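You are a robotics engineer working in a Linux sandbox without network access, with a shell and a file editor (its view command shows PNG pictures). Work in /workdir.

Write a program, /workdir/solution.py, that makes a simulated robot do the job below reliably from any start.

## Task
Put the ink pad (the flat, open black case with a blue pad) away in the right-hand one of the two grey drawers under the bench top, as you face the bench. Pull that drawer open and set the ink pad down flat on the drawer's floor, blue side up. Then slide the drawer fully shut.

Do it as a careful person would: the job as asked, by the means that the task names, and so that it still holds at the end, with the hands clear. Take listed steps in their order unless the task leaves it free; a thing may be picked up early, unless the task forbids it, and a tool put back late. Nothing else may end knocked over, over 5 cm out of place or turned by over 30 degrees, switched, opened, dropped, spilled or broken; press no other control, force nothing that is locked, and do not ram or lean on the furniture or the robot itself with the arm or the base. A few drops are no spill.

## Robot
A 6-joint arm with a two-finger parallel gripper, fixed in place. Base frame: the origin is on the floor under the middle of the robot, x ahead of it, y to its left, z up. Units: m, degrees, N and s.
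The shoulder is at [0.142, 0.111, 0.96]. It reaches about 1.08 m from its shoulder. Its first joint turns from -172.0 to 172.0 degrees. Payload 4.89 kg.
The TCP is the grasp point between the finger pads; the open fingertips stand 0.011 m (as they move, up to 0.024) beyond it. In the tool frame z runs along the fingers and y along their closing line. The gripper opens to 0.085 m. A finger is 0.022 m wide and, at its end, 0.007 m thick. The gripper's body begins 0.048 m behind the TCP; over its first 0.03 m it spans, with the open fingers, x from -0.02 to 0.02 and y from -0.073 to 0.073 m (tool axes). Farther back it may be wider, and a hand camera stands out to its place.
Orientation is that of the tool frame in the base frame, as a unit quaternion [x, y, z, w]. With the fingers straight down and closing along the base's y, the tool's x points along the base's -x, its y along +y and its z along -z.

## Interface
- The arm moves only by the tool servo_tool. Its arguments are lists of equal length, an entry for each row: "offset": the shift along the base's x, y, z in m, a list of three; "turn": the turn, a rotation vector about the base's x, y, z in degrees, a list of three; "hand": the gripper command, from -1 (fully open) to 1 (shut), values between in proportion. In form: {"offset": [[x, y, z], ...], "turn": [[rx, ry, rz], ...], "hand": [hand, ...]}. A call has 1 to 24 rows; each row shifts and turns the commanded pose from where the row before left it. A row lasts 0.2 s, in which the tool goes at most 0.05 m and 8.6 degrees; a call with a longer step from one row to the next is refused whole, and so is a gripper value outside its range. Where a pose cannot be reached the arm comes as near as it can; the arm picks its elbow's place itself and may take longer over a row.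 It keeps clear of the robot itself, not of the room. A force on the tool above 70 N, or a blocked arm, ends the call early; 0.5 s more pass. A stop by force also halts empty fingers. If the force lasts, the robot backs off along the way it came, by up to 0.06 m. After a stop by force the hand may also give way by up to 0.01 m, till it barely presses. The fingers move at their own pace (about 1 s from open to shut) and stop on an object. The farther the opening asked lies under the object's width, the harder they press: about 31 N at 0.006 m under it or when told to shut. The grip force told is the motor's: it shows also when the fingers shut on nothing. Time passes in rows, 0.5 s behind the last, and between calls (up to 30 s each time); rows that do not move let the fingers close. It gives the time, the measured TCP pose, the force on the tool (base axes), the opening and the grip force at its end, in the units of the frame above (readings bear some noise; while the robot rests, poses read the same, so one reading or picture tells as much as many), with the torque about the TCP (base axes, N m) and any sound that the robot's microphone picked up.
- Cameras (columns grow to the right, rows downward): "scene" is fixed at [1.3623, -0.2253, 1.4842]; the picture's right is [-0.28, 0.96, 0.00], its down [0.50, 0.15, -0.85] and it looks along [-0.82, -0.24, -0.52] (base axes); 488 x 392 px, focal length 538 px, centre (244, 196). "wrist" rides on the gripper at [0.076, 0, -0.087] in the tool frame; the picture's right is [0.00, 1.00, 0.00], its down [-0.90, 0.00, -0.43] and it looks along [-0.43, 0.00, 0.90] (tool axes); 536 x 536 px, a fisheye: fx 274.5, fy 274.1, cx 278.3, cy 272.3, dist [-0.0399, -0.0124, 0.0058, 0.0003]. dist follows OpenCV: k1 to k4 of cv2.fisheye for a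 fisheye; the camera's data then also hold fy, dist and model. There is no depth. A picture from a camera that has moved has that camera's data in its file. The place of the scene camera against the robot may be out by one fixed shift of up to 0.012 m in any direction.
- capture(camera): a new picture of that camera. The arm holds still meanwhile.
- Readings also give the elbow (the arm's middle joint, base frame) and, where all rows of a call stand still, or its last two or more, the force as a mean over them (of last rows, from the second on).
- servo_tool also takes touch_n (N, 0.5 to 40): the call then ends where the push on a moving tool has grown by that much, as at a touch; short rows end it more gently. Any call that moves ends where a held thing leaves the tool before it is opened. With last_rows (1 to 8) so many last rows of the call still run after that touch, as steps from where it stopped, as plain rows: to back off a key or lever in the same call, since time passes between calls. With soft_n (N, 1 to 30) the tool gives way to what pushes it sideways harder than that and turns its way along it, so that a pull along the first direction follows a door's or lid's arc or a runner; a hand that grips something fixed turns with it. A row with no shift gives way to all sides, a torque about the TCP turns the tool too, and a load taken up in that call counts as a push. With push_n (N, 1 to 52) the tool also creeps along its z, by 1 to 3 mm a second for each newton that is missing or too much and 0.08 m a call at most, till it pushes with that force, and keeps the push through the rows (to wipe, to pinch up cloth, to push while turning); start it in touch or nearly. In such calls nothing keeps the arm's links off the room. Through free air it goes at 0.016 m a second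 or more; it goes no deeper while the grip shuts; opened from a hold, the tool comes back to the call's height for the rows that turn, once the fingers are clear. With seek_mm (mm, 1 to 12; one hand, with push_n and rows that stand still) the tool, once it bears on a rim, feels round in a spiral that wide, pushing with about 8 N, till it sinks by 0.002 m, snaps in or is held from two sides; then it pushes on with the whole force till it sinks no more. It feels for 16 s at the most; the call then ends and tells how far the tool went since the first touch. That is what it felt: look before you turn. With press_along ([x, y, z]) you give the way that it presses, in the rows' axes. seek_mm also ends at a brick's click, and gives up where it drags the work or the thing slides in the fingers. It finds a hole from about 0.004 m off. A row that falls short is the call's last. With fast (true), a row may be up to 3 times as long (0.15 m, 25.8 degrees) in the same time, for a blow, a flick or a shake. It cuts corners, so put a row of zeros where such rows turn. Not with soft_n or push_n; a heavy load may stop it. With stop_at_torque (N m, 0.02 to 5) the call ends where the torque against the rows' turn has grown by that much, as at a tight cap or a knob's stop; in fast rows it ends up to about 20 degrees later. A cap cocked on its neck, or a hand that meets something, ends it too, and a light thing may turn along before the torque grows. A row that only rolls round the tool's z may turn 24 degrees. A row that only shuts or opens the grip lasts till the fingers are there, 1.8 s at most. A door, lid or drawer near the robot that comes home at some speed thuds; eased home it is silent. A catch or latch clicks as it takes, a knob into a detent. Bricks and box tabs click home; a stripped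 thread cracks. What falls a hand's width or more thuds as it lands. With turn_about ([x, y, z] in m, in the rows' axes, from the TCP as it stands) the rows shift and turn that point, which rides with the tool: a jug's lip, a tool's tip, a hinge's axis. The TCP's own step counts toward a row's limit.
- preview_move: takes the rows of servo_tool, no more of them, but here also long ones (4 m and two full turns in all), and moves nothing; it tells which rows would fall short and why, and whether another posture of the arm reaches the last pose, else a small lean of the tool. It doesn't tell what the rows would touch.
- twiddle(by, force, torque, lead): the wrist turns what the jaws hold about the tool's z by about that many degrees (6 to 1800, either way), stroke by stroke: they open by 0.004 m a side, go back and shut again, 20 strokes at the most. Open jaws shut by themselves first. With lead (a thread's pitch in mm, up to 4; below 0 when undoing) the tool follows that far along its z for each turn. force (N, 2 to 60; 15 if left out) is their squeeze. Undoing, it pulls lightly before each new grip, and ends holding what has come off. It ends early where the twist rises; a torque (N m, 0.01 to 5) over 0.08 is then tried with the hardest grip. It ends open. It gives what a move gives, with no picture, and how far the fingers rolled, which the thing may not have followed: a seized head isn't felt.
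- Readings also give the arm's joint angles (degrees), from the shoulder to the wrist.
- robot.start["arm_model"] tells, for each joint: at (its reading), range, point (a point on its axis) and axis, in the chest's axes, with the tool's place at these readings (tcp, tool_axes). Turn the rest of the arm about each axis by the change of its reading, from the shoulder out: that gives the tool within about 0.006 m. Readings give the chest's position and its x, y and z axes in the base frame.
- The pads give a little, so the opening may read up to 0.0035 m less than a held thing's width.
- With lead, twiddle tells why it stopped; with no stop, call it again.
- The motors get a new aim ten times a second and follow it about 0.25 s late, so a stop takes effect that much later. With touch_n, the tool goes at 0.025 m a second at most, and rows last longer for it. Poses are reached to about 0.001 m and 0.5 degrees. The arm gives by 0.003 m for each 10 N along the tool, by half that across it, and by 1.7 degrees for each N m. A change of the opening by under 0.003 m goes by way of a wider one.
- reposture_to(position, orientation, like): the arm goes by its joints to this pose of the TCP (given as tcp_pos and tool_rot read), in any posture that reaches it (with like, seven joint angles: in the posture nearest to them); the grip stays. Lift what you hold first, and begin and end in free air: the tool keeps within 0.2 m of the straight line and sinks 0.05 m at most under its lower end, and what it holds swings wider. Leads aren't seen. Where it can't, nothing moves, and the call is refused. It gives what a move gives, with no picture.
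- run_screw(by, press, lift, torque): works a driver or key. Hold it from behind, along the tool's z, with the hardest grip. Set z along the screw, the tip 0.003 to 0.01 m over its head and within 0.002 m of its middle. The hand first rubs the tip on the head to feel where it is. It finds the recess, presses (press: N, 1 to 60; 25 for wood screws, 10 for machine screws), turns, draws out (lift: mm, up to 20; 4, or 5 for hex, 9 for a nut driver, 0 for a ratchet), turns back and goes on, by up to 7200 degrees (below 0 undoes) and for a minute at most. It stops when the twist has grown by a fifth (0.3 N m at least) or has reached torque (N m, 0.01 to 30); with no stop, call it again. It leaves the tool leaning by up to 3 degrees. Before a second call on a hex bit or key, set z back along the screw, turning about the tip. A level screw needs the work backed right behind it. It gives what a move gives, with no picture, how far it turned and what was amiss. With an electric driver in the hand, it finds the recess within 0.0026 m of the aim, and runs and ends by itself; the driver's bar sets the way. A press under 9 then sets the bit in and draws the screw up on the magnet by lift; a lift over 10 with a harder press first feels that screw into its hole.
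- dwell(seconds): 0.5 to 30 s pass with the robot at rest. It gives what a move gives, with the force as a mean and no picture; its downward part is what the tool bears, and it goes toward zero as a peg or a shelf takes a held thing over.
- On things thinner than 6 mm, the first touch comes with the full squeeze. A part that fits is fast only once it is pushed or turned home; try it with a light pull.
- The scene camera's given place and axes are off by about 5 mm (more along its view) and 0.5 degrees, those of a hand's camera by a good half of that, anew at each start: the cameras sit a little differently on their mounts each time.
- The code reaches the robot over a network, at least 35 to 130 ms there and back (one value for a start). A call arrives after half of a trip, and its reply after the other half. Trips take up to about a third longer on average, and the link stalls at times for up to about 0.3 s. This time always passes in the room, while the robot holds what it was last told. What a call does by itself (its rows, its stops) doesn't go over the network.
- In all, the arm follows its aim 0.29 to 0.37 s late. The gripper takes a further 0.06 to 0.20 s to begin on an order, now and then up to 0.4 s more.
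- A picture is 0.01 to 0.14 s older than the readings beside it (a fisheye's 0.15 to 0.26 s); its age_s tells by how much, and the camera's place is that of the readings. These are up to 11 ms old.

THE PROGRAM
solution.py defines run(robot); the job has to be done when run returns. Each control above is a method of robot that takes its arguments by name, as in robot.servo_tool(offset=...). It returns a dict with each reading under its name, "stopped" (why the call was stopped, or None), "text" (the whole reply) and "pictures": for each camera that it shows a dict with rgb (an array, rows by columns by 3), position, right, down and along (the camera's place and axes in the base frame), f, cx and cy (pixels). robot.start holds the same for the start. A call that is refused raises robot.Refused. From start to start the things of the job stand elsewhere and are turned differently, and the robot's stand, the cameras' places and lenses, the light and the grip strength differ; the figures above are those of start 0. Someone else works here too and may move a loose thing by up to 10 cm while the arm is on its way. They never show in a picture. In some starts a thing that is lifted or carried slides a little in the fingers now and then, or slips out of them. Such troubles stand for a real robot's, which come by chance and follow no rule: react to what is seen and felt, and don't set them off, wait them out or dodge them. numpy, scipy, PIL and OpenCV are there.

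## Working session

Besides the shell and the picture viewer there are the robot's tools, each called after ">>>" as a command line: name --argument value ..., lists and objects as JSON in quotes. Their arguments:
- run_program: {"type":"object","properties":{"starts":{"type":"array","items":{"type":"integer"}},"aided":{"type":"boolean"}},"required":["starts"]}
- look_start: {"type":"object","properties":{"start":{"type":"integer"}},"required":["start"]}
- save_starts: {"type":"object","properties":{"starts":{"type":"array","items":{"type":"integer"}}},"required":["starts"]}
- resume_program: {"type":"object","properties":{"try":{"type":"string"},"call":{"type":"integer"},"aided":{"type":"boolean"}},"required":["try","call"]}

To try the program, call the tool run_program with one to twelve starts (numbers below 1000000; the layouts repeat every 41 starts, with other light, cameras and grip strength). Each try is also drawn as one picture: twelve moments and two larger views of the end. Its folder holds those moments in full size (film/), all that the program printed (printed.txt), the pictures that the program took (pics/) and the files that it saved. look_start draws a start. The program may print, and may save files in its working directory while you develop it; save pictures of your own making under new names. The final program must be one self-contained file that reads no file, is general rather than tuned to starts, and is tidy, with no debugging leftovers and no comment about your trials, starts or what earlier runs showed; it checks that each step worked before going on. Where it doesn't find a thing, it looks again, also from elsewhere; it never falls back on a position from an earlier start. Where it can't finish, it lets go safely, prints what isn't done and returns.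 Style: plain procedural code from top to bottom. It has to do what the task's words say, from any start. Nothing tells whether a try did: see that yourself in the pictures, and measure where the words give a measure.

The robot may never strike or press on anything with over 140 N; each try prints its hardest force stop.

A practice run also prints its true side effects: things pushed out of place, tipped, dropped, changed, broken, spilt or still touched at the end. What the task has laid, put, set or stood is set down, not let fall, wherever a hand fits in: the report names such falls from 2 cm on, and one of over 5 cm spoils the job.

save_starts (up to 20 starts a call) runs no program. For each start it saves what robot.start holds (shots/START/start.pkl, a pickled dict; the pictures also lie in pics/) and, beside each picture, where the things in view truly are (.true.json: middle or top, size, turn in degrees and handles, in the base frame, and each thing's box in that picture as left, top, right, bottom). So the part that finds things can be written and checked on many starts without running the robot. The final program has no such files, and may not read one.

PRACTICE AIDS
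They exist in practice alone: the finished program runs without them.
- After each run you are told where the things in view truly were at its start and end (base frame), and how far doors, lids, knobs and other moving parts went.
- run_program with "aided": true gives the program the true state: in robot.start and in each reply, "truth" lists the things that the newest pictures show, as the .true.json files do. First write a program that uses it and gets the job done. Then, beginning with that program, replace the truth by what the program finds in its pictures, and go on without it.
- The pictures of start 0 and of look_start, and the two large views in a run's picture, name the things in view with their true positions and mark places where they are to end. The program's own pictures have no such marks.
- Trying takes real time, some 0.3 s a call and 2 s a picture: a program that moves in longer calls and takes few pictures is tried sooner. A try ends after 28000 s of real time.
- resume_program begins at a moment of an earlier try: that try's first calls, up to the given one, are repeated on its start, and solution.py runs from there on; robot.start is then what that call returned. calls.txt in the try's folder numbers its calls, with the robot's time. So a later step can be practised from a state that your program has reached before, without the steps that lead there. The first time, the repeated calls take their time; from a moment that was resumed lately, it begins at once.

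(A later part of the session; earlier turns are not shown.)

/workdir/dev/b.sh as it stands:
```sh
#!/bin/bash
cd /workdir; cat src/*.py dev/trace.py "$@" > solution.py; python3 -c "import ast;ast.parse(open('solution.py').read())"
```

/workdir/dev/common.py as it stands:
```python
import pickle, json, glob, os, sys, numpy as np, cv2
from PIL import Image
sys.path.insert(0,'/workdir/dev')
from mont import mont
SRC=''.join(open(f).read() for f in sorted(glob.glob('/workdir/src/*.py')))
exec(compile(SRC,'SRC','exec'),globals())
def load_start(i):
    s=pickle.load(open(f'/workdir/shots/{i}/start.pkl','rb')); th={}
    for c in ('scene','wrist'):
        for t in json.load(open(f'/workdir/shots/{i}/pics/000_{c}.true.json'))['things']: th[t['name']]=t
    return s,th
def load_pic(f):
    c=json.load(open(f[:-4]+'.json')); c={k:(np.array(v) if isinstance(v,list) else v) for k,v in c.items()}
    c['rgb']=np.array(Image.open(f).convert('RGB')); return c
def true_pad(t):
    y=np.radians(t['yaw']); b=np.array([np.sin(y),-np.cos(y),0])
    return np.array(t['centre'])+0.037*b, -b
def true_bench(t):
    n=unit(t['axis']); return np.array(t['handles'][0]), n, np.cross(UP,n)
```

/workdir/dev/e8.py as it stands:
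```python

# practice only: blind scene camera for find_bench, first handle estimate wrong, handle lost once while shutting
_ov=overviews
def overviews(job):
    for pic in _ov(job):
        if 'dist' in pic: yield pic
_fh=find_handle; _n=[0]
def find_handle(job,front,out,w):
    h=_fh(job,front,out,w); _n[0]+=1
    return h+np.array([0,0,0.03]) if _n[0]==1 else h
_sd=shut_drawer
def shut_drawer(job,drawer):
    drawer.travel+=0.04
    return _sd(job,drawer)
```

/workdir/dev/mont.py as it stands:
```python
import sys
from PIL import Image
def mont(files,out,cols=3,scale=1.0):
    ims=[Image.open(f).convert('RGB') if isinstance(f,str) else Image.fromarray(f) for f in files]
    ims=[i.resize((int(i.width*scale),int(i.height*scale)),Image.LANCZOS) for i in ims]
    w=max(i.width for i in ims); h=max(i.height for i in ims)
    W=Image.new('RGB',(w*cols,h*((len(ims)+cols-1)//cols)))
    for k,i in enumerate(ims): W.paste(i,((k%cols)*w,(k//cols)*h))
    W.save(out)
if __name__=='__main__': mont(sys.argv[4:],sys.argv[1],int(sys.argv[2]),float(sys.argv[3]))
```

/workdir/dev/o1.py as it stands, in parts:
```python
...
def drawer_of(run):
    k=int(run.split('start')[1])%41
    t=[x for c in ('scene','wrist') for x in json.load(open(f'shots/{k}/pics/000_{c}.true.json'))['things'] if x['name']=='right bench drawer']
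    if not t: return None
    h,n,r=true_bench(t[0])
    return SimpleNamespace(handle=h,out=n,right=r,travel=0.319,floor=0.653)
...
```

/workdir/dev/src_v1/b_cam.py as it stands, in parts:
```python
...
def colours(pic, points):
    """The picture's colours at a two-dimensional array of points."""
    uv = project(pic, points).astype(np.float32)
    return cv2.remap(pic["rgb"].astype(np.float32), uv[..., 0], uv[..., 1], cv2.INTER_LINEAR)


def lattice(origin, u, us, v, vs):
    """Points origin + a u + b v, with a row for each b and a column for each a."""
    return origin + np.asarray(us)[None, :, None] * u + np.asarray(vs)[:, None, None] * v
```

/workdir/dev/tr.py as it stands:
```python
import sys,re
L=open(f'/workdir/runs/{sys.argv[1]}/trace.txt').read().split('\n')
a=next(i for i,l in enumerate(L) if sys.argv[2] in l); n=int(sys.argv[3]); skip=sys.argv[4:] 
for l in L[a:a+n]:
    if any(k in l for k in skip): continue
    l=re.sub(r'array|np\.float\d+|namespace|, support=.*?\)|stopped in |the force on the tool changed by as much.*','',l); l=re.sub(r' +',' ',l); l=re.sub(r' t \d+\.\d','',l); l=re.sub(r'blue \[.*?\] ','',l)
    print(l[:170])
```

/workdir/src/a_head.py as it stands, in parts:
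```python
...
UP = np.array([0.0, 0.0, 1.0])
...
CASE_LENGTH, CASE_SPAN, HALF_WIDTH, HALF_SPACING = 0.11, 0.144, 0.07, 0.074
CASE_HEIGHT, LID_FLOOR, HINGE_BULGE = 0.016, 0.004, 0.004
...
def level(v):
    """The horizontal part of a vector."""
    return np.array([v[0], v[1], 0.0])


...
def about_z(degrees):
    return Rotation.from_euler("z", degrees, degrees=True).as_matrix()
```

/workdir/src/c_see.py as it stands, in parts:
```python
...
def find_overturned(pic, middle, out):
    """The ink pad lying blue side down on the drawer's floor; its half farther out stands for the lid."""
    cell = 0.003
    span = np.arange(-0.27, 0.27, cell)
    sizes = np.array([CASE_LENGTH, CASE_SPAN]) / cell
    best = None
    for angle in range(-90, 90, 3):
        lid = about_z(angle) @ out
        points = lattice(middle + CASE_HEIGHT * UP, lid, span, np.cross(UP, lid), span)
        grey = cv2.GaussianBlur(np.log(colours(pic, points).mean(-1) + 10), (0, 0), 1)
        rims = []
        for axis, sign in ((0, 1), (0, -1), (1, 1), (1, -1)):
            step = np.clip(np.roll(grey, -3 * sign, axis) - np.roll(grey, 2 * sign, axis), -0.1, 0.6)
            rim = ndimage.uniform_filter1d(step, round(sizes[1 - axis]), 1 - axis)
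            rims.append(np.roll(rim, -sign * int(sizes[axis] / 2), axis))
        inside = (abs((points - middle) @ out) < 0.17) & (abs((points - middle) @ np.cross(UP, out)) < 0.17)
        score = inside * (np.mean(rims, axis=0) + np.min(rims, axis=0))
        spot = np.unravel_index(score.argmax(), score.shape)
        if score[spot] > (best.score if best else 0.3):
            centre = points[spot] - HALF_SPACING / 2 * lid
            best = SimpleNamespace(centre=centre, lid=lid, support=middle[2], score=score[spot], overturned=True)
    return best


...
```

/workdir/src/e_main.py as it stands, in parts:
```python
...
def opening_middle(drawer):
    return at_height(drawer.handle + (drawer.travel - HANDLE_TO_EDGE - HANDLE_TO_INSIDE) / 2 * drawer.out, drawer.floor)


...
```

```bash
cd /workdir && grep -B1 -A4 "would fall short" runs/*/trace.txt | cut -c1-200 | head -20; ls runs/026_start239/pics | tail -4; python3 dev/tr.py 026_start239 "carry_pad" 14
```

```text
runs/015_start33/trace.txt-14 set_opening<release_handle t 29.9 [0.0382, -0.5884, 0.7551] F [0.0, -0.1, -0.1] w 0.0851 J [-125, 50, 91, 83, 39, -64]  
runs/015_start33/trace.txt:15 preview would fall short: row 2, 3 (row 2: the arm would meet the robot's body; short by 0.172 m and 64.0 degrees; another postu
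runs/015_start33/trace.txt-16 preview every row is in reach
runs/015_start33/trace.txt-17 go<go_round t 32.3 [0.0392, -0.7051, 0.7561] F [0.2, -0.2, 0.3] w 0.0851 J [-119, 60, 68, 75, 35, -59]  
runs/015_start33/trace.txt-18 go<go_round t 35.6 [0.1024, -0.7111, 0.928] F [-0.2, 0.1, 0.1] w 0.0851 J [-97, 33, 78, 111, 90, -7]  
runs/015_start33/trace.txt-19 go<go_round t 38.0 [0.0996, -0.5899, 0.9308] F [-0.0, 0.4, -0.0] w 0.0851 J [-99, 18, 100, 119, 90, -8]  
--
runs/015_start33/trace.txt-51 set_opening<grip_handle t 91.7 [0.1018, -0.5862, 0.927] F [-0.1, -0.0, -0.2] w 0.045 J [-98, 18, 101, 119, 90, -8]  
runs/015_start33/trace.txt:52 preview would fall short: row 2, 3 (row 2: the arm would meet the robot's body; short by 0.13 m and 50.0 degrees; another postur
runs/015_start33/trace.txt-53 preview every row is in reach
runs/015_start33/trace.txt-54 go<go_round t 94.1 [0.1024, -0.7051, 0.9295] F [-0.2, -0.2, 0.2] w 0.045 J [-97, 32, 78, 111, 90, -7]  
runs/015_start33/trace.txt-55 go<go_round t 97.4 [0.0377, -0.7104, 0.7557] F [0.2, -0.1, 0.1] w 0.045 J [-119, 61, 67, 74, 34, -58]  
runs/015_start33/trace.txt-56 go<go_round t 99.7 [0.0335, -0.5882, 0.7557] F [-0.0, 0.2, -0.1] w 0.045 J [-125, 50, 90, 83, 39, -64]  
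--
runs/015_start74/trace.txt-14 set_opening<release_handle t 29.5 [0.0372, -0.5898, 0.753] F [0.1, -0.2, -0.1] w 0.0853 J [-125, 50, 91, 84, 39, -63]  
runs/015_start74/trace.txt:15 preview would fall short: row 2, 3 (row 2: the arm would meet the robot's body; short by 0.174 m and 64.0 degrees; another postu
runs/015_start74/trace.txt-16 preview every row is in reach
runs/015_start74/trace.txt-17 go<go_round t 31.8 [0.037, -0.7095, 0.7522] F [-0.1, -0.3, 0.1] w 0.0853 J [-119, 61, 67, 75, 35, -58]  
runs/015_start74/trace.txt-18 go<go_round t 35.1 [0.1017, -0.7096, 0.9303] F [-0.2, -0.1, 0.2] w 0.0853 J [-97, 33, 77, 110, 90, -7]  
runs/015_start74/trace.txt-19 go<go_round t 37.4 [0.103, -0.5897, 0.9301] F [0.0, 0.2, -0.1] w 0.0853 J [-98, 18, 100, 119, 90, -9]  
053_scene.json
053_scene.png
055_wrist.json
055_wrist.png
33 has_slid<carry_pad PIC wrist TRUE c [0.873, -0.334, 0.874] lid [ 0.47 -0.88] tilt 0
 = blue_area 28956.0 (0.00s)
 = has_slid False (0.02s)
34 carry_to<carry_to [0.8771, -0.3089, 0.8872] F [0.3, 0.0, -0.4] w 0.076 J [-29, 61, 33, 94, 90, -20] 
35 has_slid<carry_pad PIC wrist TRUE c [0.873, -0.343, 0.877] lid [-0.16 -0.99] tilt 0
 = blue_area 28211.5 (0.01s)
 = has_slid False (0.02s)
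36 carry_to<carry_to [0.9003, -0.3116, 0.8848] F [0.6, 1.1, 0.0] w 0.076 J [-28, 68, 21, 89, 90, 15] 
37 has_slid<carry_pad PIC wrist TRUE c [0.878, -0.337, 0.874] lid [-0.69 -0.72] tilt 0
 = blue_area 27944.0 (0.00s)
 = has_slid False (0.02s)
38 carry_to<<genexpr> [0.8427, -0.2501, 0.8864] F [-0.2, 0.1, -0.9] w 0.076 J [-27, 51, 53, 104, 90, 17] 
39 set_opening<carry_to [0.8427, -0.2501, 0.8864] F [0.0, -0.2, -0.1] w 0.0854 J [-27, 51, 53, 104, 90, 17] {'heard': 'thud'}
 = carry_pad False (0.12s)
```

View /workdir/runs/026_start239/film.png

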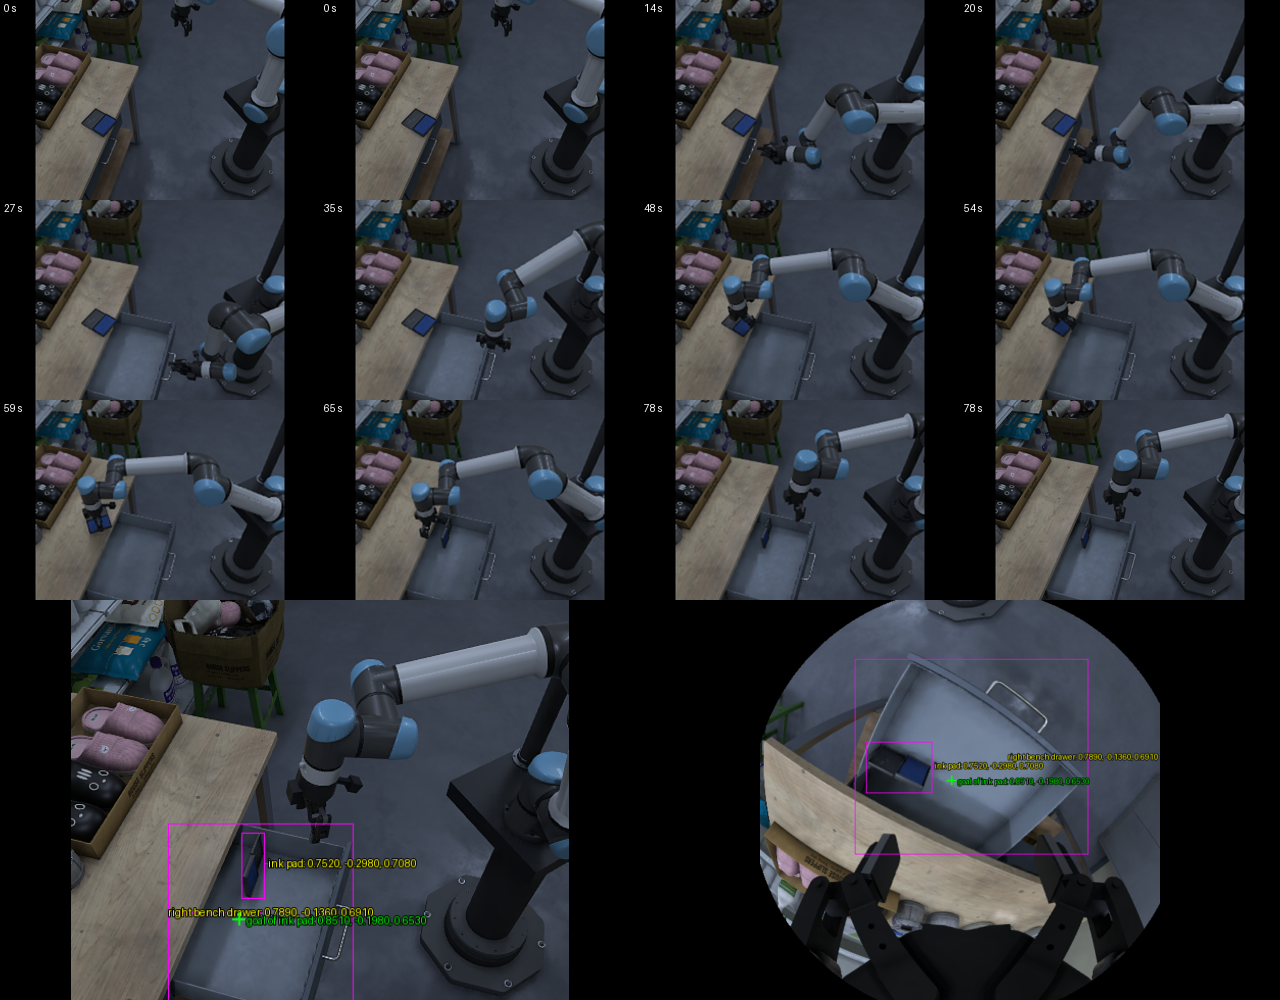

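```bash
cd /workdir && cat dev/o3.py dev/o1.py; grep -n "PIC\|find_overturned" runs/026_start238/trace.txt | grep -B1 find_overturned | cut -c1-150; grep -n "PIC\|find_overturned" runs/026_start210/trace.txt | grep -B1 find_overturned | cut -c1-150 | head -3; ls runs/026_start238/pics | grep png | tr '\n' ' '; ls runs/026_start210/pics | grep png | head -12 | tr '\n' ' '
```

```text
from o1 import *
ims=[]
for f in sys.argv[1:]:
    f='runs/'+f; d=drawer_of(f.split('/pics')[0]); pic=load_pic(f)
    b=find_overturned(pic,opening_middle(d),d.out); im=pic['rgb'].copy()
    if b:
        c=case_middle(b); al=np.cross(UP,b.lid)
        q=np.array([c+s*0.072*b.lid+t*0.055*al for s,t in ((1,1),(1,-1),(-1,-1),(-1,1))])
        cv2.polylines(im,[project(pic,q).astype(np.int32)],True,(255,0,0),1)
        print(f,round(float(b.score),2),np.round(c,3),np.round(opening_middle(d),3))
    ims.append(im)
mont(ims,'dev/v.png',4,0.65)
from common import *
import re,time
def drawer_of(run):
    k=int(run.split('start')[1])%41
    t=[x for c in ('scene','wrist') for x in json.load(open(f'shots/{k}/pics/000_{c}.true.json'))['things'] if x['name']=='right bench drawer']
    if not t: return None
    h,n,r=true_bench(t[0])
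    return SimpleNamespace(handle=h,out=n,right=r,travel=0.319,floor=0.653)
if __name__=='__main__':
  for run in sys.argv[1:]:
    d=drawer_of(run)
    if d is None: continue
    res=[]
    for f in sorted(glob.glob(run+'/pics/*.png'))[5:]:
        pic=load_pic(f)
        if 'dist' in pic and (pic['position'][2]<1.0): continue
        if not in_view(pic,opening_middle(d)[None]).all(): continue
        t=time.time(); b=find_overturned(pic,opening_middle(d),d.out); dt=time.time()-t
        print(f[5:],'%.2f'%b.score,b.rims,np.round(case_middle(b),3),np.round(b.lid[:2],2),'blue' if see_pad(pic,d) else '','%.2fs'%dt)
61:45 look_at<see_in_drawer PIC wrist TRUE c [0.376, -0.658, 0.661] blue [ 0.3818 -0.6945  0.661 ] lid [-0.16  0.99] tilt 180
63:   = find_overturned namespace(centre=array([ 0.3752, -0.6891, 0.6704]), lid=array([-0.1039, 0.9946, 0. ]), support=np.float64(0.6543875352388101),
--
82:59 look_at<see_in_drawer PIC wrist TRUE c [0.306, -0.599, 0.661] blue [ 0.3118 -0.6355  0.661 ] lid [-0.16  0.99] tilt 180
84:   = find_overturned namespace(centre=array([ 0.3077, -0.6295, 0.6704]), lid=array([-0.1558, 0.9878, 0. ]), support=np.float64(0.6543875352388101),
--
99:70 look_at<see_in_drawer PIC wrist TRUE c [0.302, -0.599, 0.661] blue [ 0.3026 -0.636   0.661 ] lid [-0.02  1.  ] tilt 180
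101:   = find_overturned namespace(centre=array([ 0.3006, -0.6304, 0.6704]), lid=array([-0.0517, 0.9987, 0. ]), support=np.float64(0.6543875352388101)
23:20 look_at<see_in_drawer PIC wrist TRUE c [0.986, -0.136, 0.858] blue [ 0.9577 -0.1122  0.858 ] lid [ 0.77 -0.64] tilt 0
25:   = find_overturned namespace(centre=array([ 0.8726, -0.1871, 0.6708]), lid=array([-0.545 , 0.8384, 0. ]), support=np.float64(0.6548253818248139),
--
000_scene.png 000_wrist.png 001_scene.png 004_wrist.png 008_wrist.png 029_wrist.png 032_wrist.png 036_wrist.png 042_wrist.png 044_wrist.png 047_wrist.png 053_wrist.png 054_scene.png 056_wrist.png 071_wrist.png 072_scene.png 074_wrist.png 084_wrist.png 085_scene.png 087_wrist.png 127_wrist.png 130_wrist.png 136_wrist.png 145_wrist.png 000_scene.png 000_wrist.png 001_scene.png 004_wrist.png 008_wrist.png 025_wrist.png 028_wrist.png 032_wrist.png 038_wrist.png 040_wrist.png 043_wrist.png 045_wrist.png 
```

```bash
cd /workdir && cat dev/common.py | head -40; ls runs/026_start238/pics | grep png | tr '\n' ' '; echo; PYTHONPATH=dev python3 dev/o3.py 026_start238/pics/053_wrist.png 026_start238/pics/056_wrist.png 026_start238/pics/071_wrist.png 026_start238/pics/074_wrist.png 026_start238/pics/084_wrist.png 026_start238/pics/087_wrist.png 026_start210/pics/025_wrist.png 026_start210/pics/028_wrist.png
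```

```text
import pickle, json, glob, os, sys, numpy as np, cv2
from PIL import Image
sys.path.insert(0,'/workdir/dev')
from mont import mont
SRC=''.join(open(f).read() for f in sorted(glob.glob('/workdir/src/*.py')))
exec(compile(SRC,'SRC','exec'),globals())
def load_start(i):
    s=pickle.load(open(f'/workdir/shots/{i}/start.pkl','rb')); th={}
    for c in ('scene','wrist'):
        for t in json.load(open(f'/workdir/shots/{i}/pics/000_{c}.true.json'))['things']: th[t['name']]=t
    return s,th
def load_pic(f):
    c=json.load(open(f[:-4]+'.json')); c={k:(np.array(v) if isinstance(v,list) else v) for k,v in c.items()}
    c['rgb']=np.array(Image.open(f).convert('RGB')); return c
def true_pad(t):
    y=np.radians(t['yaw']); b=np.array([np.sin(y),-np.cos(y),0])
    return np.array(t['centre'])+0.037*b, -b
def true_bench(t):
    n=unit(t['axis']); return np.array(t['handles'][0]), n, np.cross(UP,n)
000_scene.png 000_wrist.png 001_scene.png 004_wrist.png 008_wrist.png 029_wrist.png 032_wrist.png 036_wrist.png 042_wrist.png 044_wrist.png 047_wrist.png 053_wrist.png 054_scene.png 056_wrist.png 071_wrist.png 072_scene.png 074_wrist.png 084_wrist.png 085_scene.png 087_wrist.png 127_wrist.png 130_wrist.png 136_wrist.png 145_wrist.png Traceback (most recent call last):
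  File "/workdir/dev/o3.py", line 1, in <module>
    from o1 import *
  File "/workdir/dev/o1.py", line 1, in <module>
    from common import *
  File "/workdir/dev/common.py", line 1, in <module>
    import pickle, json, glob, os, sys, numpy as np, cv2
ModuleNotFoundError: No module named 'cv2'
```

View /workdir/dev/v.png

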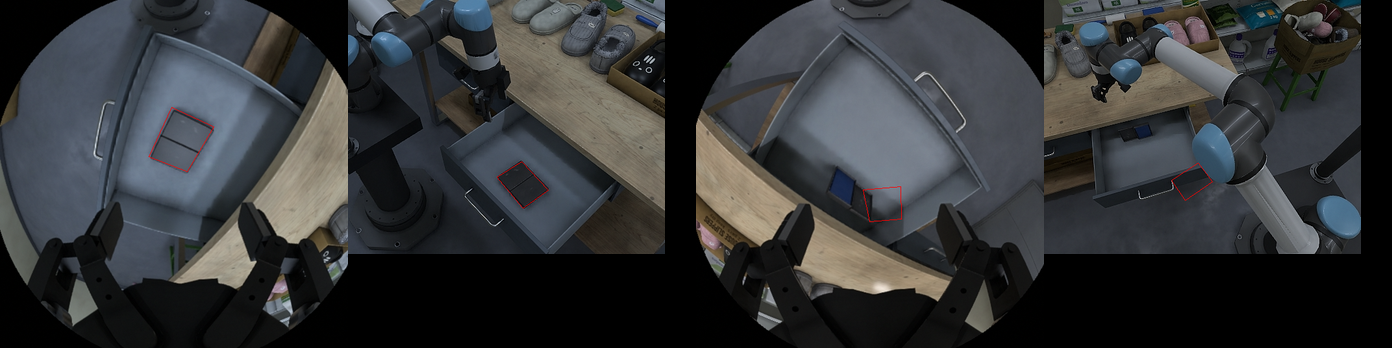

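```bash
cd /workdir && python3 dev/o3.py 026_start238/pics/053_wrist.png 026_start238/pics/056_wrist.png 026_start238/pics/071_wrist.png 026_start238/pics/074_wrist.png 026_start238/pics/084_wrist.png 026_start238/pics/087_wrist.png 026_start210/pics/025_wrist.png 026_start210/pics/028_wrist.png
```

```text
runs/026_start238/pics/053_wrist.png 0.42 [ 0.37  -0.651  0.669] [ 0.3   -0.589  0.653]
runs/026_start238/pics/056_wrist.png 0.58 [ 0.367 -0.651  0.669] [ 0.3   -0.589  0.653]
runs/026_start238/pics/071_wrist.png 0.38 [ 0.298 -0.592  0.669] [ 0.3   -0.589  0.653]
runs/026_start238/pics/074_wrist.png 0.36 [ 0.298 -0.592  0.669] [ 0.3   -0.589  0.653]
runs/026_start238/pics/084_wrist.png 0.4 [ 0.295 -0.592  0.669] [ 0.3   -0.589  0.653]
runs/026_start238/pics/087_wrist.png 0.39 [ 0.295 -0.592  0.669] [ 0.3   -0.589  0.653]
runs/026_start210/pics/025_wrist.png 0.32 [ 0.855 -0.155  0.669] [0.857 0.079 0.653]
runs/026_start210/pics/028_wrist.png 0.33 [0.619 0.079 0.669] [0.857 0.079 0.653]
```

View /workdir/dev/v.png

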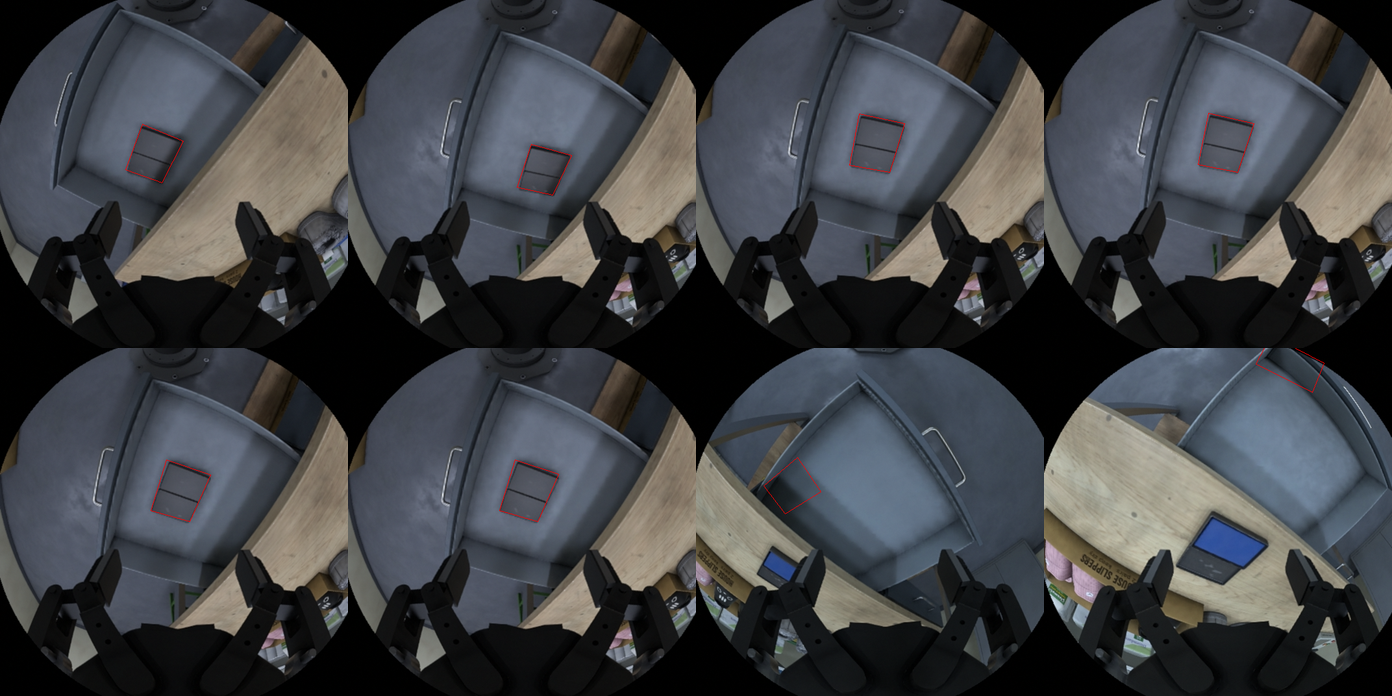

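```bash
cd /workdir && cat > dev/o4.py <<'EOF'
from o1 import *
import pickle
def variant(pic, middle, out, chan, fit):
    cell = 0.003
    span = np.arange(-0.27, 0.27, cell)
    sizes = np.array([CASE_LENGTH, CASE_SPAN]) / cell
    best = (-9,None,None)
    for angle in range(-90, 90, 3):
        lid = about_z(angle) @ out
        points = lattice(middle + CASE_HEIGHT * UP, lid, span, np.cross(UP, lid), span)
        c=colours(pic, points)
        g=c.mean(-1) if chan=='g' else c[...,2]
        grey = cv2.GaussianBlur(np.log(g + 10), (0, 0), 1)
        rims = []
        for axis, sign in ((0, 1), (0, -1), (1, 1), (1, -1)):
            step = np.clip(np.roll(grey, -3 * sign, axis) - np.roll(grey, 2 * sign, axis), -0.1, 0.6)
            rim = ndimage.uniform_filter1d(step, round(sizes[1 - axis]), 1 - axis)
            rims.append(np.roll(rim, -sign * int(sizes[axis] / 2), axis))
        inside = (abs((points - middle) @ out) < 0.17) & (abs((points - middle) @ np.cross(UP, out)) < 0.17)
        score = inside * (np.mean(rims, axis=0) + np.min(rims, axis=0)) if not fit else inside*(np.min(rims,axis=0)+0.25*np.mean(rims,axis=0))
        spot = np.unravel_index(score.argmax(), score.shape)
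        if score[spot] > best[0]: best=(score[spot],points[spot],np.array(rims)[:,spot[0],spot[1]])
    return best
rows=[]
for run in sorted(glob.glob('runs/02[3-6]_*')+glob.glob('runs/01[5-9]_*')):
    if not os.path.exists(run+'/trace.txt'): continue
    d=drawer_of(run)
    if d is None: continue
    L=[l for l in open(run+'/trace.txt') if ' PIC ' in l]
    F=sorted(glob.glob(run+'/pics/*.png'))[2:]
    if len(L)!=len(F): continue
    n=0
    for l,f in zip(L,F):
        if 'wrist' not in l or 'look_at' not in l or 'TRUE' not in l: continue
        c=np.array(eval(l.split('TRUE c ')[1].split(']')[0]+']')); tilt=int(l.split('tilt')[1])
        pic=load_pic(f)
        if np.linalg.norm(level(pic['position']-opening_middle(d)))>0.33: continue
        if tilt>170: kind='pos'
        elif c[2]>0.8: kind='neg'
        else: continue
        if kind=='neg' and n>0: continue
        n+=kind=='neg'
        res=[variant(pic,opening_middle(d),d.out,ch,fit) for ch in 'gb' for fit in (0,1)]
        rows.append((f,kind,[r[0] for r in res],[np.linalg.norm(level(r[1]-c)) for r in res]))
pickle.dump(rows,open('dev/o4.pkl','wb'))
for kind in('pos','neg'):
    S=np.array([r[2] for r in rows if r[1]==kind]); E=np.array([r[3] for r in rows if r[1]==kind])
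    print(kind,len(S))
    for k in range(4):
        o=np.sort(S[:,k]); print('  ',k,np.round(o[:6] if kind=='pos' else o[-6:],2),'wrong',(E[:,k]>0.03).sum() if kind=='pos' else '')
EOF
timeout 550 python3 dev/o4.py
```

```text
Traceback (most recent call last):
  File "/workdir/dev/o4.py", line 35, in <module>
    c=np.array(eval(l.split('TRUE c ')[1].split(']')[0]+']')); tilt=int(l.split('tilt')[1])
                    ~~~~~~~~~~~~~~~~~~^^^
IndexError: list index out of range
```

```bash
cd /workdir && sed -i "s/or 'TRUE' not in l: continue/or 'TRUE c ' not in l: continue/" dev/o4.py && timeout 570 python3 dev/o4.py
```

```text
pos 84
   0 [0.33 0.34 0.36 0.36 0.36 0.37] wrong 0
   1 [0.18 0.18 0.18 0.18 0.18 0.18] wrong 0
   2 [0.39 0.4  0.4  0.41 0.41 0.41] wrong 0
   3 [0.2  0.21 0.21 0.21 0.21 0.22] wrong 0
neg 15
   0 [0.28 0.29 0.31 0.32 0.36 0.37] wrong 
   1 [0.11 0.12 0.13 0.13 0.16 0.16] wrong 
   2 [0.28 0.29 0.31 0.32 0.36 0.38] wrong 
   3 [0.12 0.12 0.12 0.12 0.15 0.16] wrong 
```

```bash
cd /workdir && python3 - <<'EOF'
s=open('dev/o4.py').read()
s=s.replace("""        score = inside * (np.mean(rims, axis=0) + np.min(rims, axis=0)) if not fit else inside*(np.min(rims,axis=0)+0.25*np.mean(rims,axis=0))
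""","""        hinge = np.clip(np.minimum(np.roll(grey, 3, 1), np.roll(grey, -3, 1)) - grey, -0.1, 0.3)
        hinge = ndimage.maximum_filter1d(ndimage.uniform_filter1d(hinge, round(sizes[0]), 0), 3, 1)
        score = inside * (np.mean(rims, axis=0) + np.min(rims, axis=0)+hinge) if not fit else inside*(2*np.min(rims,axis=0)+hinge)
""")
open('dev/o4.py','w').write(s)
EOF
timeout 570 python3 dev/o4.py
```

```text
pos 84
   0 [0.47 0.49 0.51 0.51 0.53 0.54] wrong 0
   1 [0.37 0.37 0.37 0.39 0.42 0.44] wrong 0
   2 [0.52 0.54 0.56 0.57 0.59 0.6 ] wrong 0
   3 [0.4  0.41 0.42 0.44 0.46 0.47] wrong 0
neg 15
   0 [0.26 0.31 0.31 0.32 0.33 0.35] wrong 
   1 [0.22 0.22 0.24 0.27 0.27 0.31] wrong 
   2 [0.26 0.29 0.32 0.32 0.34 0.35] wrong 
   3 [0.17 0.22 0.23 0.25 0.28 0.31] wrong 
```

```bash
cd /workdir && python3 - <<'EOF'
s=open('src/c_see.py').read()
s=s.replace("""        grey = cv2.GaussianBlur(np.log(colours(pic, points).mean(-1) + 10), (0, 0), 1)
        rims = []
        for axis, sign in ((0, 1), (0, -1), (1, 1), (1, -1)):
            step = np.clip(np.roll(grey, -3 * sign, axis) - np.roll(grey, 2 * sign, axis), -0.1, 0.6)
""","""        shade = cv2.GaussianBlur(np.log(colours(pic, points)[..., 2] + 10), (0, 0), 1)
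        gap = np.clip(np.minimum(np.roll(shade, 3, 1), np.roll(shade, -3, 1)) - shade, -0.1, 0.3)
        hinge = ndimage.maximum_filter1d(ndimage.uniform_filter1d(gap, round(sizes[0]), 0), 3, 1)
        rims = []
        for axis, sign in ((0, 1), (0, -1), (1, 1), (1, -1)):
            step = np.clip(np.roll(shade, -3 * sign, axis) - np.roll(shade, 2 * sign, axis), -0.1, 0.6)
""")
s=s.replace("score = inside * (np.mean(rims, axis=0) + np.min(rims, axis=0))","score = inside * (np.mean(rims, axis=0) + np.min(rims, axis=0) + hinge)")
s=s.replace("(best.score if best else 0.3)","(best.score if best else 0.43)")
open('src/c_see.py','w').write(s)
s=open('dev/e8.py').read()
s=s.replace("def find_handle(job,front,out,w):\n    h=_fh(job,front,out,w)","def find_handle(job,front,out):\n    h=_fh(job,front,out)")
open('dev/e8.py','w').write(s)
EOF
dev/b.sh dev/e8.py
```

```text
(no output)
```

>>> run_program --starts '[279,251,246,260,283,269]' --aided true

```text
start 279: the program ran to its end; ended at 178 s after 125 calls; force stops 0; side effects: none; picture: runs/027_start279/film.png
truly, at the start (base frame, m): right bench drawer middle [0.622, -0.589, 0.691], slid to 0.0 (shut 0.0, open 0.38); ink pad middle [0.567, -0.618, 0.858], turned -145.0 degrees
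truly, at the end (base frame, m): right bench drawer middle [0.304, -0.589, 0.691], slid to 0.3184 (shut 0.0, open 0.38); ink pad middle [0.283, -0.66, 0.661], turned 180.0 degrees; right bench drawer inside top [0.393, -0.589, 0.653], turned -90.0 degrees
truly, parts that move: right bench drawer slides from 0 (shut) to 380 (open) mm: 0 at the start, 0 to 318.4 on the way, 318.4 at the end
Not done: shut the drawer (the fingers didn't get hold of the drawer's handle again).

start 251: the program ran to its end; ended at 166 s after 92 calls; force stops 0; side effects: none; picture: runs/027_start251/film.png
truly, at the start (base frame, m): right bench drawer middle [1.085, -0.149, 0.691], slid to 0.0 (shut 0.0, open 0.38); ink pad middle [0.986, -0.136, 0.858], turned -130.0 degrees
truly, at the end (base frame, m): right bench drawer middle [1.085, -0.149, 0.691], slid to 0.0 (shut 0.0, open 0.38)
truly, parts that move: right bench drawer slides from 0 (shut) to 380 (open) mm: 0 at the start, 0 to 318 on the way, 0 at the end
The ink pad lies in the right-hand drawer, and the drawer is shut.

start 246: the program ran to its end; ended at 234 s after 124 calls; force stops 0; side effects: none; picture: runs/027_start246/film.png
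truly, at the start (base frame, m): right bench drawer middle [0.611, -0.872, 0.691], slid to 0.0 (shut 0.0, open 0.38); ink pad middle [0.52, -0.8, 0.858], turned 9.0 degrees
truly, at the end (base frame, m): right bench drawer middle [0.611, -0.872, 0.691], slid to 0.0 (shut 0.0, open 0.38)
truly, parts that move: right bench drawer slides from 0 (shut) to 380 (open) mm: 0 at the start, 0 to 319.4 on the way, 0 at the end
The ink pad slipped out of the fingers.
The ink pad slipped out of the fingers.
The ink pad lies in the right-hand drawer, and the drawer is shut.

start 260: the program ran to its end; ended at 193 s after 102 calls; force stops 0; side effects: none; picture: runs/027_start260/film.png
truly, at the start (base frame, m): right bench drawer middle [0.611, -0.872, 0.691], slid to 0.0 (shut 0.0, open 0.38); ink pad middle [0.442, -0.844, 0.858], turned -177.0 degrees
truly, at the end (base frame, m): right bench drawer middle [0.611, -0.872, 0.691], slid to 0.0 (shut 0.0, open 0.38)
truly, parts that move: right bench drawer slides from 0 (shut) to 380 (open) mm: 0 at the start, 0 to 319.4 on the way, 0 at the end
The ink pad slipped out of the fingers.
The ink pad lies in the right-hand drawer, and the drawer is shut.

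start 283: the program ran to its end; ended at 164 s after 85 calls; force stops 0; side effects: none; picture: runs/027_start283/film.png
truly, at the start (base frame, m): right bench drawer middle [0.661, -0.872, 0.691], slid to 0.0 (shut 0.0, open 0.38); ink pad middle [0.48, -0.816, 0.858], turned 151.0 degrees
truly, at the end (base frame, m): right bench drawer middle [0.661, -0.872, 0.691], slid to 0.0 (shut 0.0, open 0.38)
truly, parts that move: right bench drawer slides from 0 (shut) to 380 (open) mm: 0 at the start, 0 to 319.5 on the way, 0 at the end
The ink pad lies in the right-hand drawer, and the drawer is shut.

start 269: the program ran to its end; ended at 154 s after 81 calls; force stops 0; side effects: none; picture: runs/027_start269/film.png
truly, at the start (base frame, m): right bench drawer middle [1.049, -0.184, 0.691], slid to 0.0 (shut 0.0, open 0.38); ink pad middle [0.943, -0.229, 0.858], turned 179.0 degrees
truly, at the end (base frame, m): right bench drawer middle [1.049, -0.184, 0.691], slid to 0.0 (shut 0.0, open 0.38)
truly, parts that move: right bench drawer slides from 0 (shut) to 380 (open) mm: 0 at the start, 0 to 320.6 on the way, 0 at the end
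The ink pad lies in the right-hand drawer, and the drawer is shut.
```

```bash
cd /workdir && python3 dev/tr.py 027_start279 "carry_pad True" 70 preview; ls runs/027_start279/pics | grep png | tail -12 | tr '\n' ' '
```

```text
 = carry_pad True (0.10s)
63 go<rise [0.2823, -0.6255, 0.9305] F [-0.1, 0.0, 0.3] w 0.0853 J [-82, 27, 87, 115, 89, 97] 
64 go<look_at [0.2486, -0.5307, 0.9996] F [0.1, 0.2, -0.0] w 0.0853 J [-85, 6, 107, 124, 87, -15] 
65 look_at<search_pad PIC wrist TRUE c [0.283, -0.66, 0.661] lid [-0. -1.] tilt 0
 = see_pad (centre=([ 0.2806, -0.6246, 0.6675]), lid=([ 0.0055, -1. , 0. ]), score=(0.46454198022988624), overturned=False) (0.02s)
66 go<shut_drawer [0.0666, -0.5909, 0.93] F [0.0, -0.2, 0.0] w 0.0853 J [-102, 18, 100, 119, 89, -12] 
67 set_opening<grip_handle [0.0667, -0.5909, 0.93] F [0.1, 0.0, 0.2] w 0.0453 J [-102, 18, 100, 119, 89, -12] 
70 go<go_round [0.0686, -0.7128, 0.9285] F [0.0, -0.3, 0.1] w 0.0453 J [-100, 33, 77, 111, 89, -10] 
71 go<go_round [-0.0004, -0.709, 0.7542] F [-0.2, 0.3, 0.2] w 0.0453 J [-122, 63, 62, 70, 37, -61] 
72 go<go_round [0.0008, -0.5912, 0.7542] F [-0.2, 0.3, 0.0] w 0.0453 J [-127, 52, 87, 80, 42, -66] 
73 grip_handle<shut_drawer [0.0572, -0.5915, 0.7329] F [-0.0, 0.1, -0.1] w 0.0453 J [-123, 52, 91, 88, 38, -62] 
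74 set_opening<grip_handle [0.0571, -0.5915, 0.7329] F [0.2, -0.1, 0.0] w 0.0003 J [-123, 52, 91, 88, 38, -62] 
75 set_opening<release_handle [0.0571, -0.5915, 0.7329] F [0.1, -0.1, 0.1] w 0.0443 J [-123, 52, 91, 88, 38, -62] 
76 go<release_handle [-0.0001, -0.5912, 0.7554] F [0.1, 0.3, 0.3] w 0.0443 J [-127, 52, 87, 80, 42, -66] 
77 set_opening<release_handle [0.0, -0.5912, 0.7553] F [-0.1, 0.0, -0.0] w 0.085 J [-127, 52, 86, 79, 42, -66] 
81 go<go_round [-0.0193, -0.5911, 0.7917] F [-0.2, -0.7, -1.0] w 0.085 J [-127, 48, 83, 77, 48, -75] {'out of reach, approached as far as the arm can': "row 3 (row 3: the
85 go<go_round [-0.0192, -0.5912, 0.7916] F [-0.3, 0.3, 0.5] w 0.085 J [-127, 48, 83, 77, 48, -75] {'out of reach, approached as far as the arm can': "row 1 (row 1: the a
89 go<go_round [-0.021, -0.5925, 0.7938] F [0.2, -0.1, 0.4] w 0.085 J [-126, 48, 83, 77, 49, -76] {'out of reach, approached as far as the arm can': "row 1 (row 1: the ar
93 go<go_round [-0.0209, -0.5925, 0.7937] F [-0.2, 0.1, -0.1] w 0.085 J [-126, 48, 83, 77, 49, -76] {'out of reach, approached as far as the arm can': "row 1 (row 1: the 
97 go<go_round [-0.0209, -0.5925, 0.7937] F [0.8, -0.4, 0.2] w 0.085 J [-126, 48, 83, 77, 49, -76] {'out of reach, approached as far as the arm can': "row 1 (row 1: the a
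101 go<go_round [-0.0209, -0.5925, 0.7937] F [0.1, -0.2, -1.5] w 0.085 J [-126, 48, 83, 77, 49, -76] {'out of reach, approached as far as the arm can': "row 1 (row 1: the
104 go<go_round [-0.0213, -0.7124, 0.7925] F [-0.1, -0.3, 0.0] w 0.085 J [-121, 61, 56, 67, 45, -71] 
105 go<go_round [0.0762, -0.862, 1.001] F [0.1, -0.4, 0.5] w 0.085 J [-103, 60, 20, 74, 68, -105] 
106 go<go_round [0.0736, -0.7406, 0.9994] F [0.1, 0.1, -0.3] w 0.085 J [-106, 35, 64, 93, 68, -107] 
107 look_from<sight_bars PIC wrist TRUE c [0.283, -0.66, 0.661] lid [-0. -1.] tilt 0
111 go<go_round [0.0671, -0.6476, 1.0006] F [0.0, 0.3, 0.8] w 0.085 J [-109, 22, 84, 99, 69, -110] {'out of reach, approached as far as the arm can': "row 4 (row 4: the a
113 go<go_round [0.2255, -0.5908, 1.0] F [0.3, 0.3, 0.2] w 0.085 J [-95, 15, 95, 109, 68, -96] 
114 look_from<sight_bars PIC wrist TRUE c [0.283, -0.66, 0.661] lid [-0. -1.] tilt 0
116 go<go_round [0.1941, -0.4406, 0.9996] F [-0.2, 0.1, -0.1] w 0.085 J [-102, -5, 117, 107, 68, -102] 
117 look_from<sight_bars PIC wrist TRUE c [0.283, -0.66, 0.661] lid [-0. -1.] tilt 0
119 go<go_round [0.2549, -0.7423, 0.9986] F [0.1, -0.6, 0.3] w 0.085 J [-92, 36, 64, 100, 68, -92] 
120 look_from<sight_bars PIC wrist TRUE c [0.283, -0.66, 0.661] lid [-0. -1.] tilt 0
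122 go<go_round [0.2254, -0.2908, 0.9991] F [0.0, 0.7, -0.0] w 0.085 J [-102, -29, 134, 99, 68, -103] 
123 look_from<sight_bars PIC wrist TRUE c [0.283, -0.66, 0.661] lid [-0. -1.] tilt 0
124 set_opening<let_go [0.2253, -0.2908, 0.9992] F [0.2, 0.2, 0.0] w 0.085 J [-102, -29, 134, 99, 68, -103] 
125 feel<let_go [0.1942, -0.2896, 1.0727] F [0.1, 0.2, 0.1] w 0.085 J [-108, -33, 123, 83, 69, -110] 

053_wrist.png 057_wrist.png 061_wrist.png 067_wrist.png 069_wrist.png 072_wrist.png 082_wrist.png 129_wrist.png 137_wrist.png 140_wrist.png 144_wrist.png 147_wrist.png 
```

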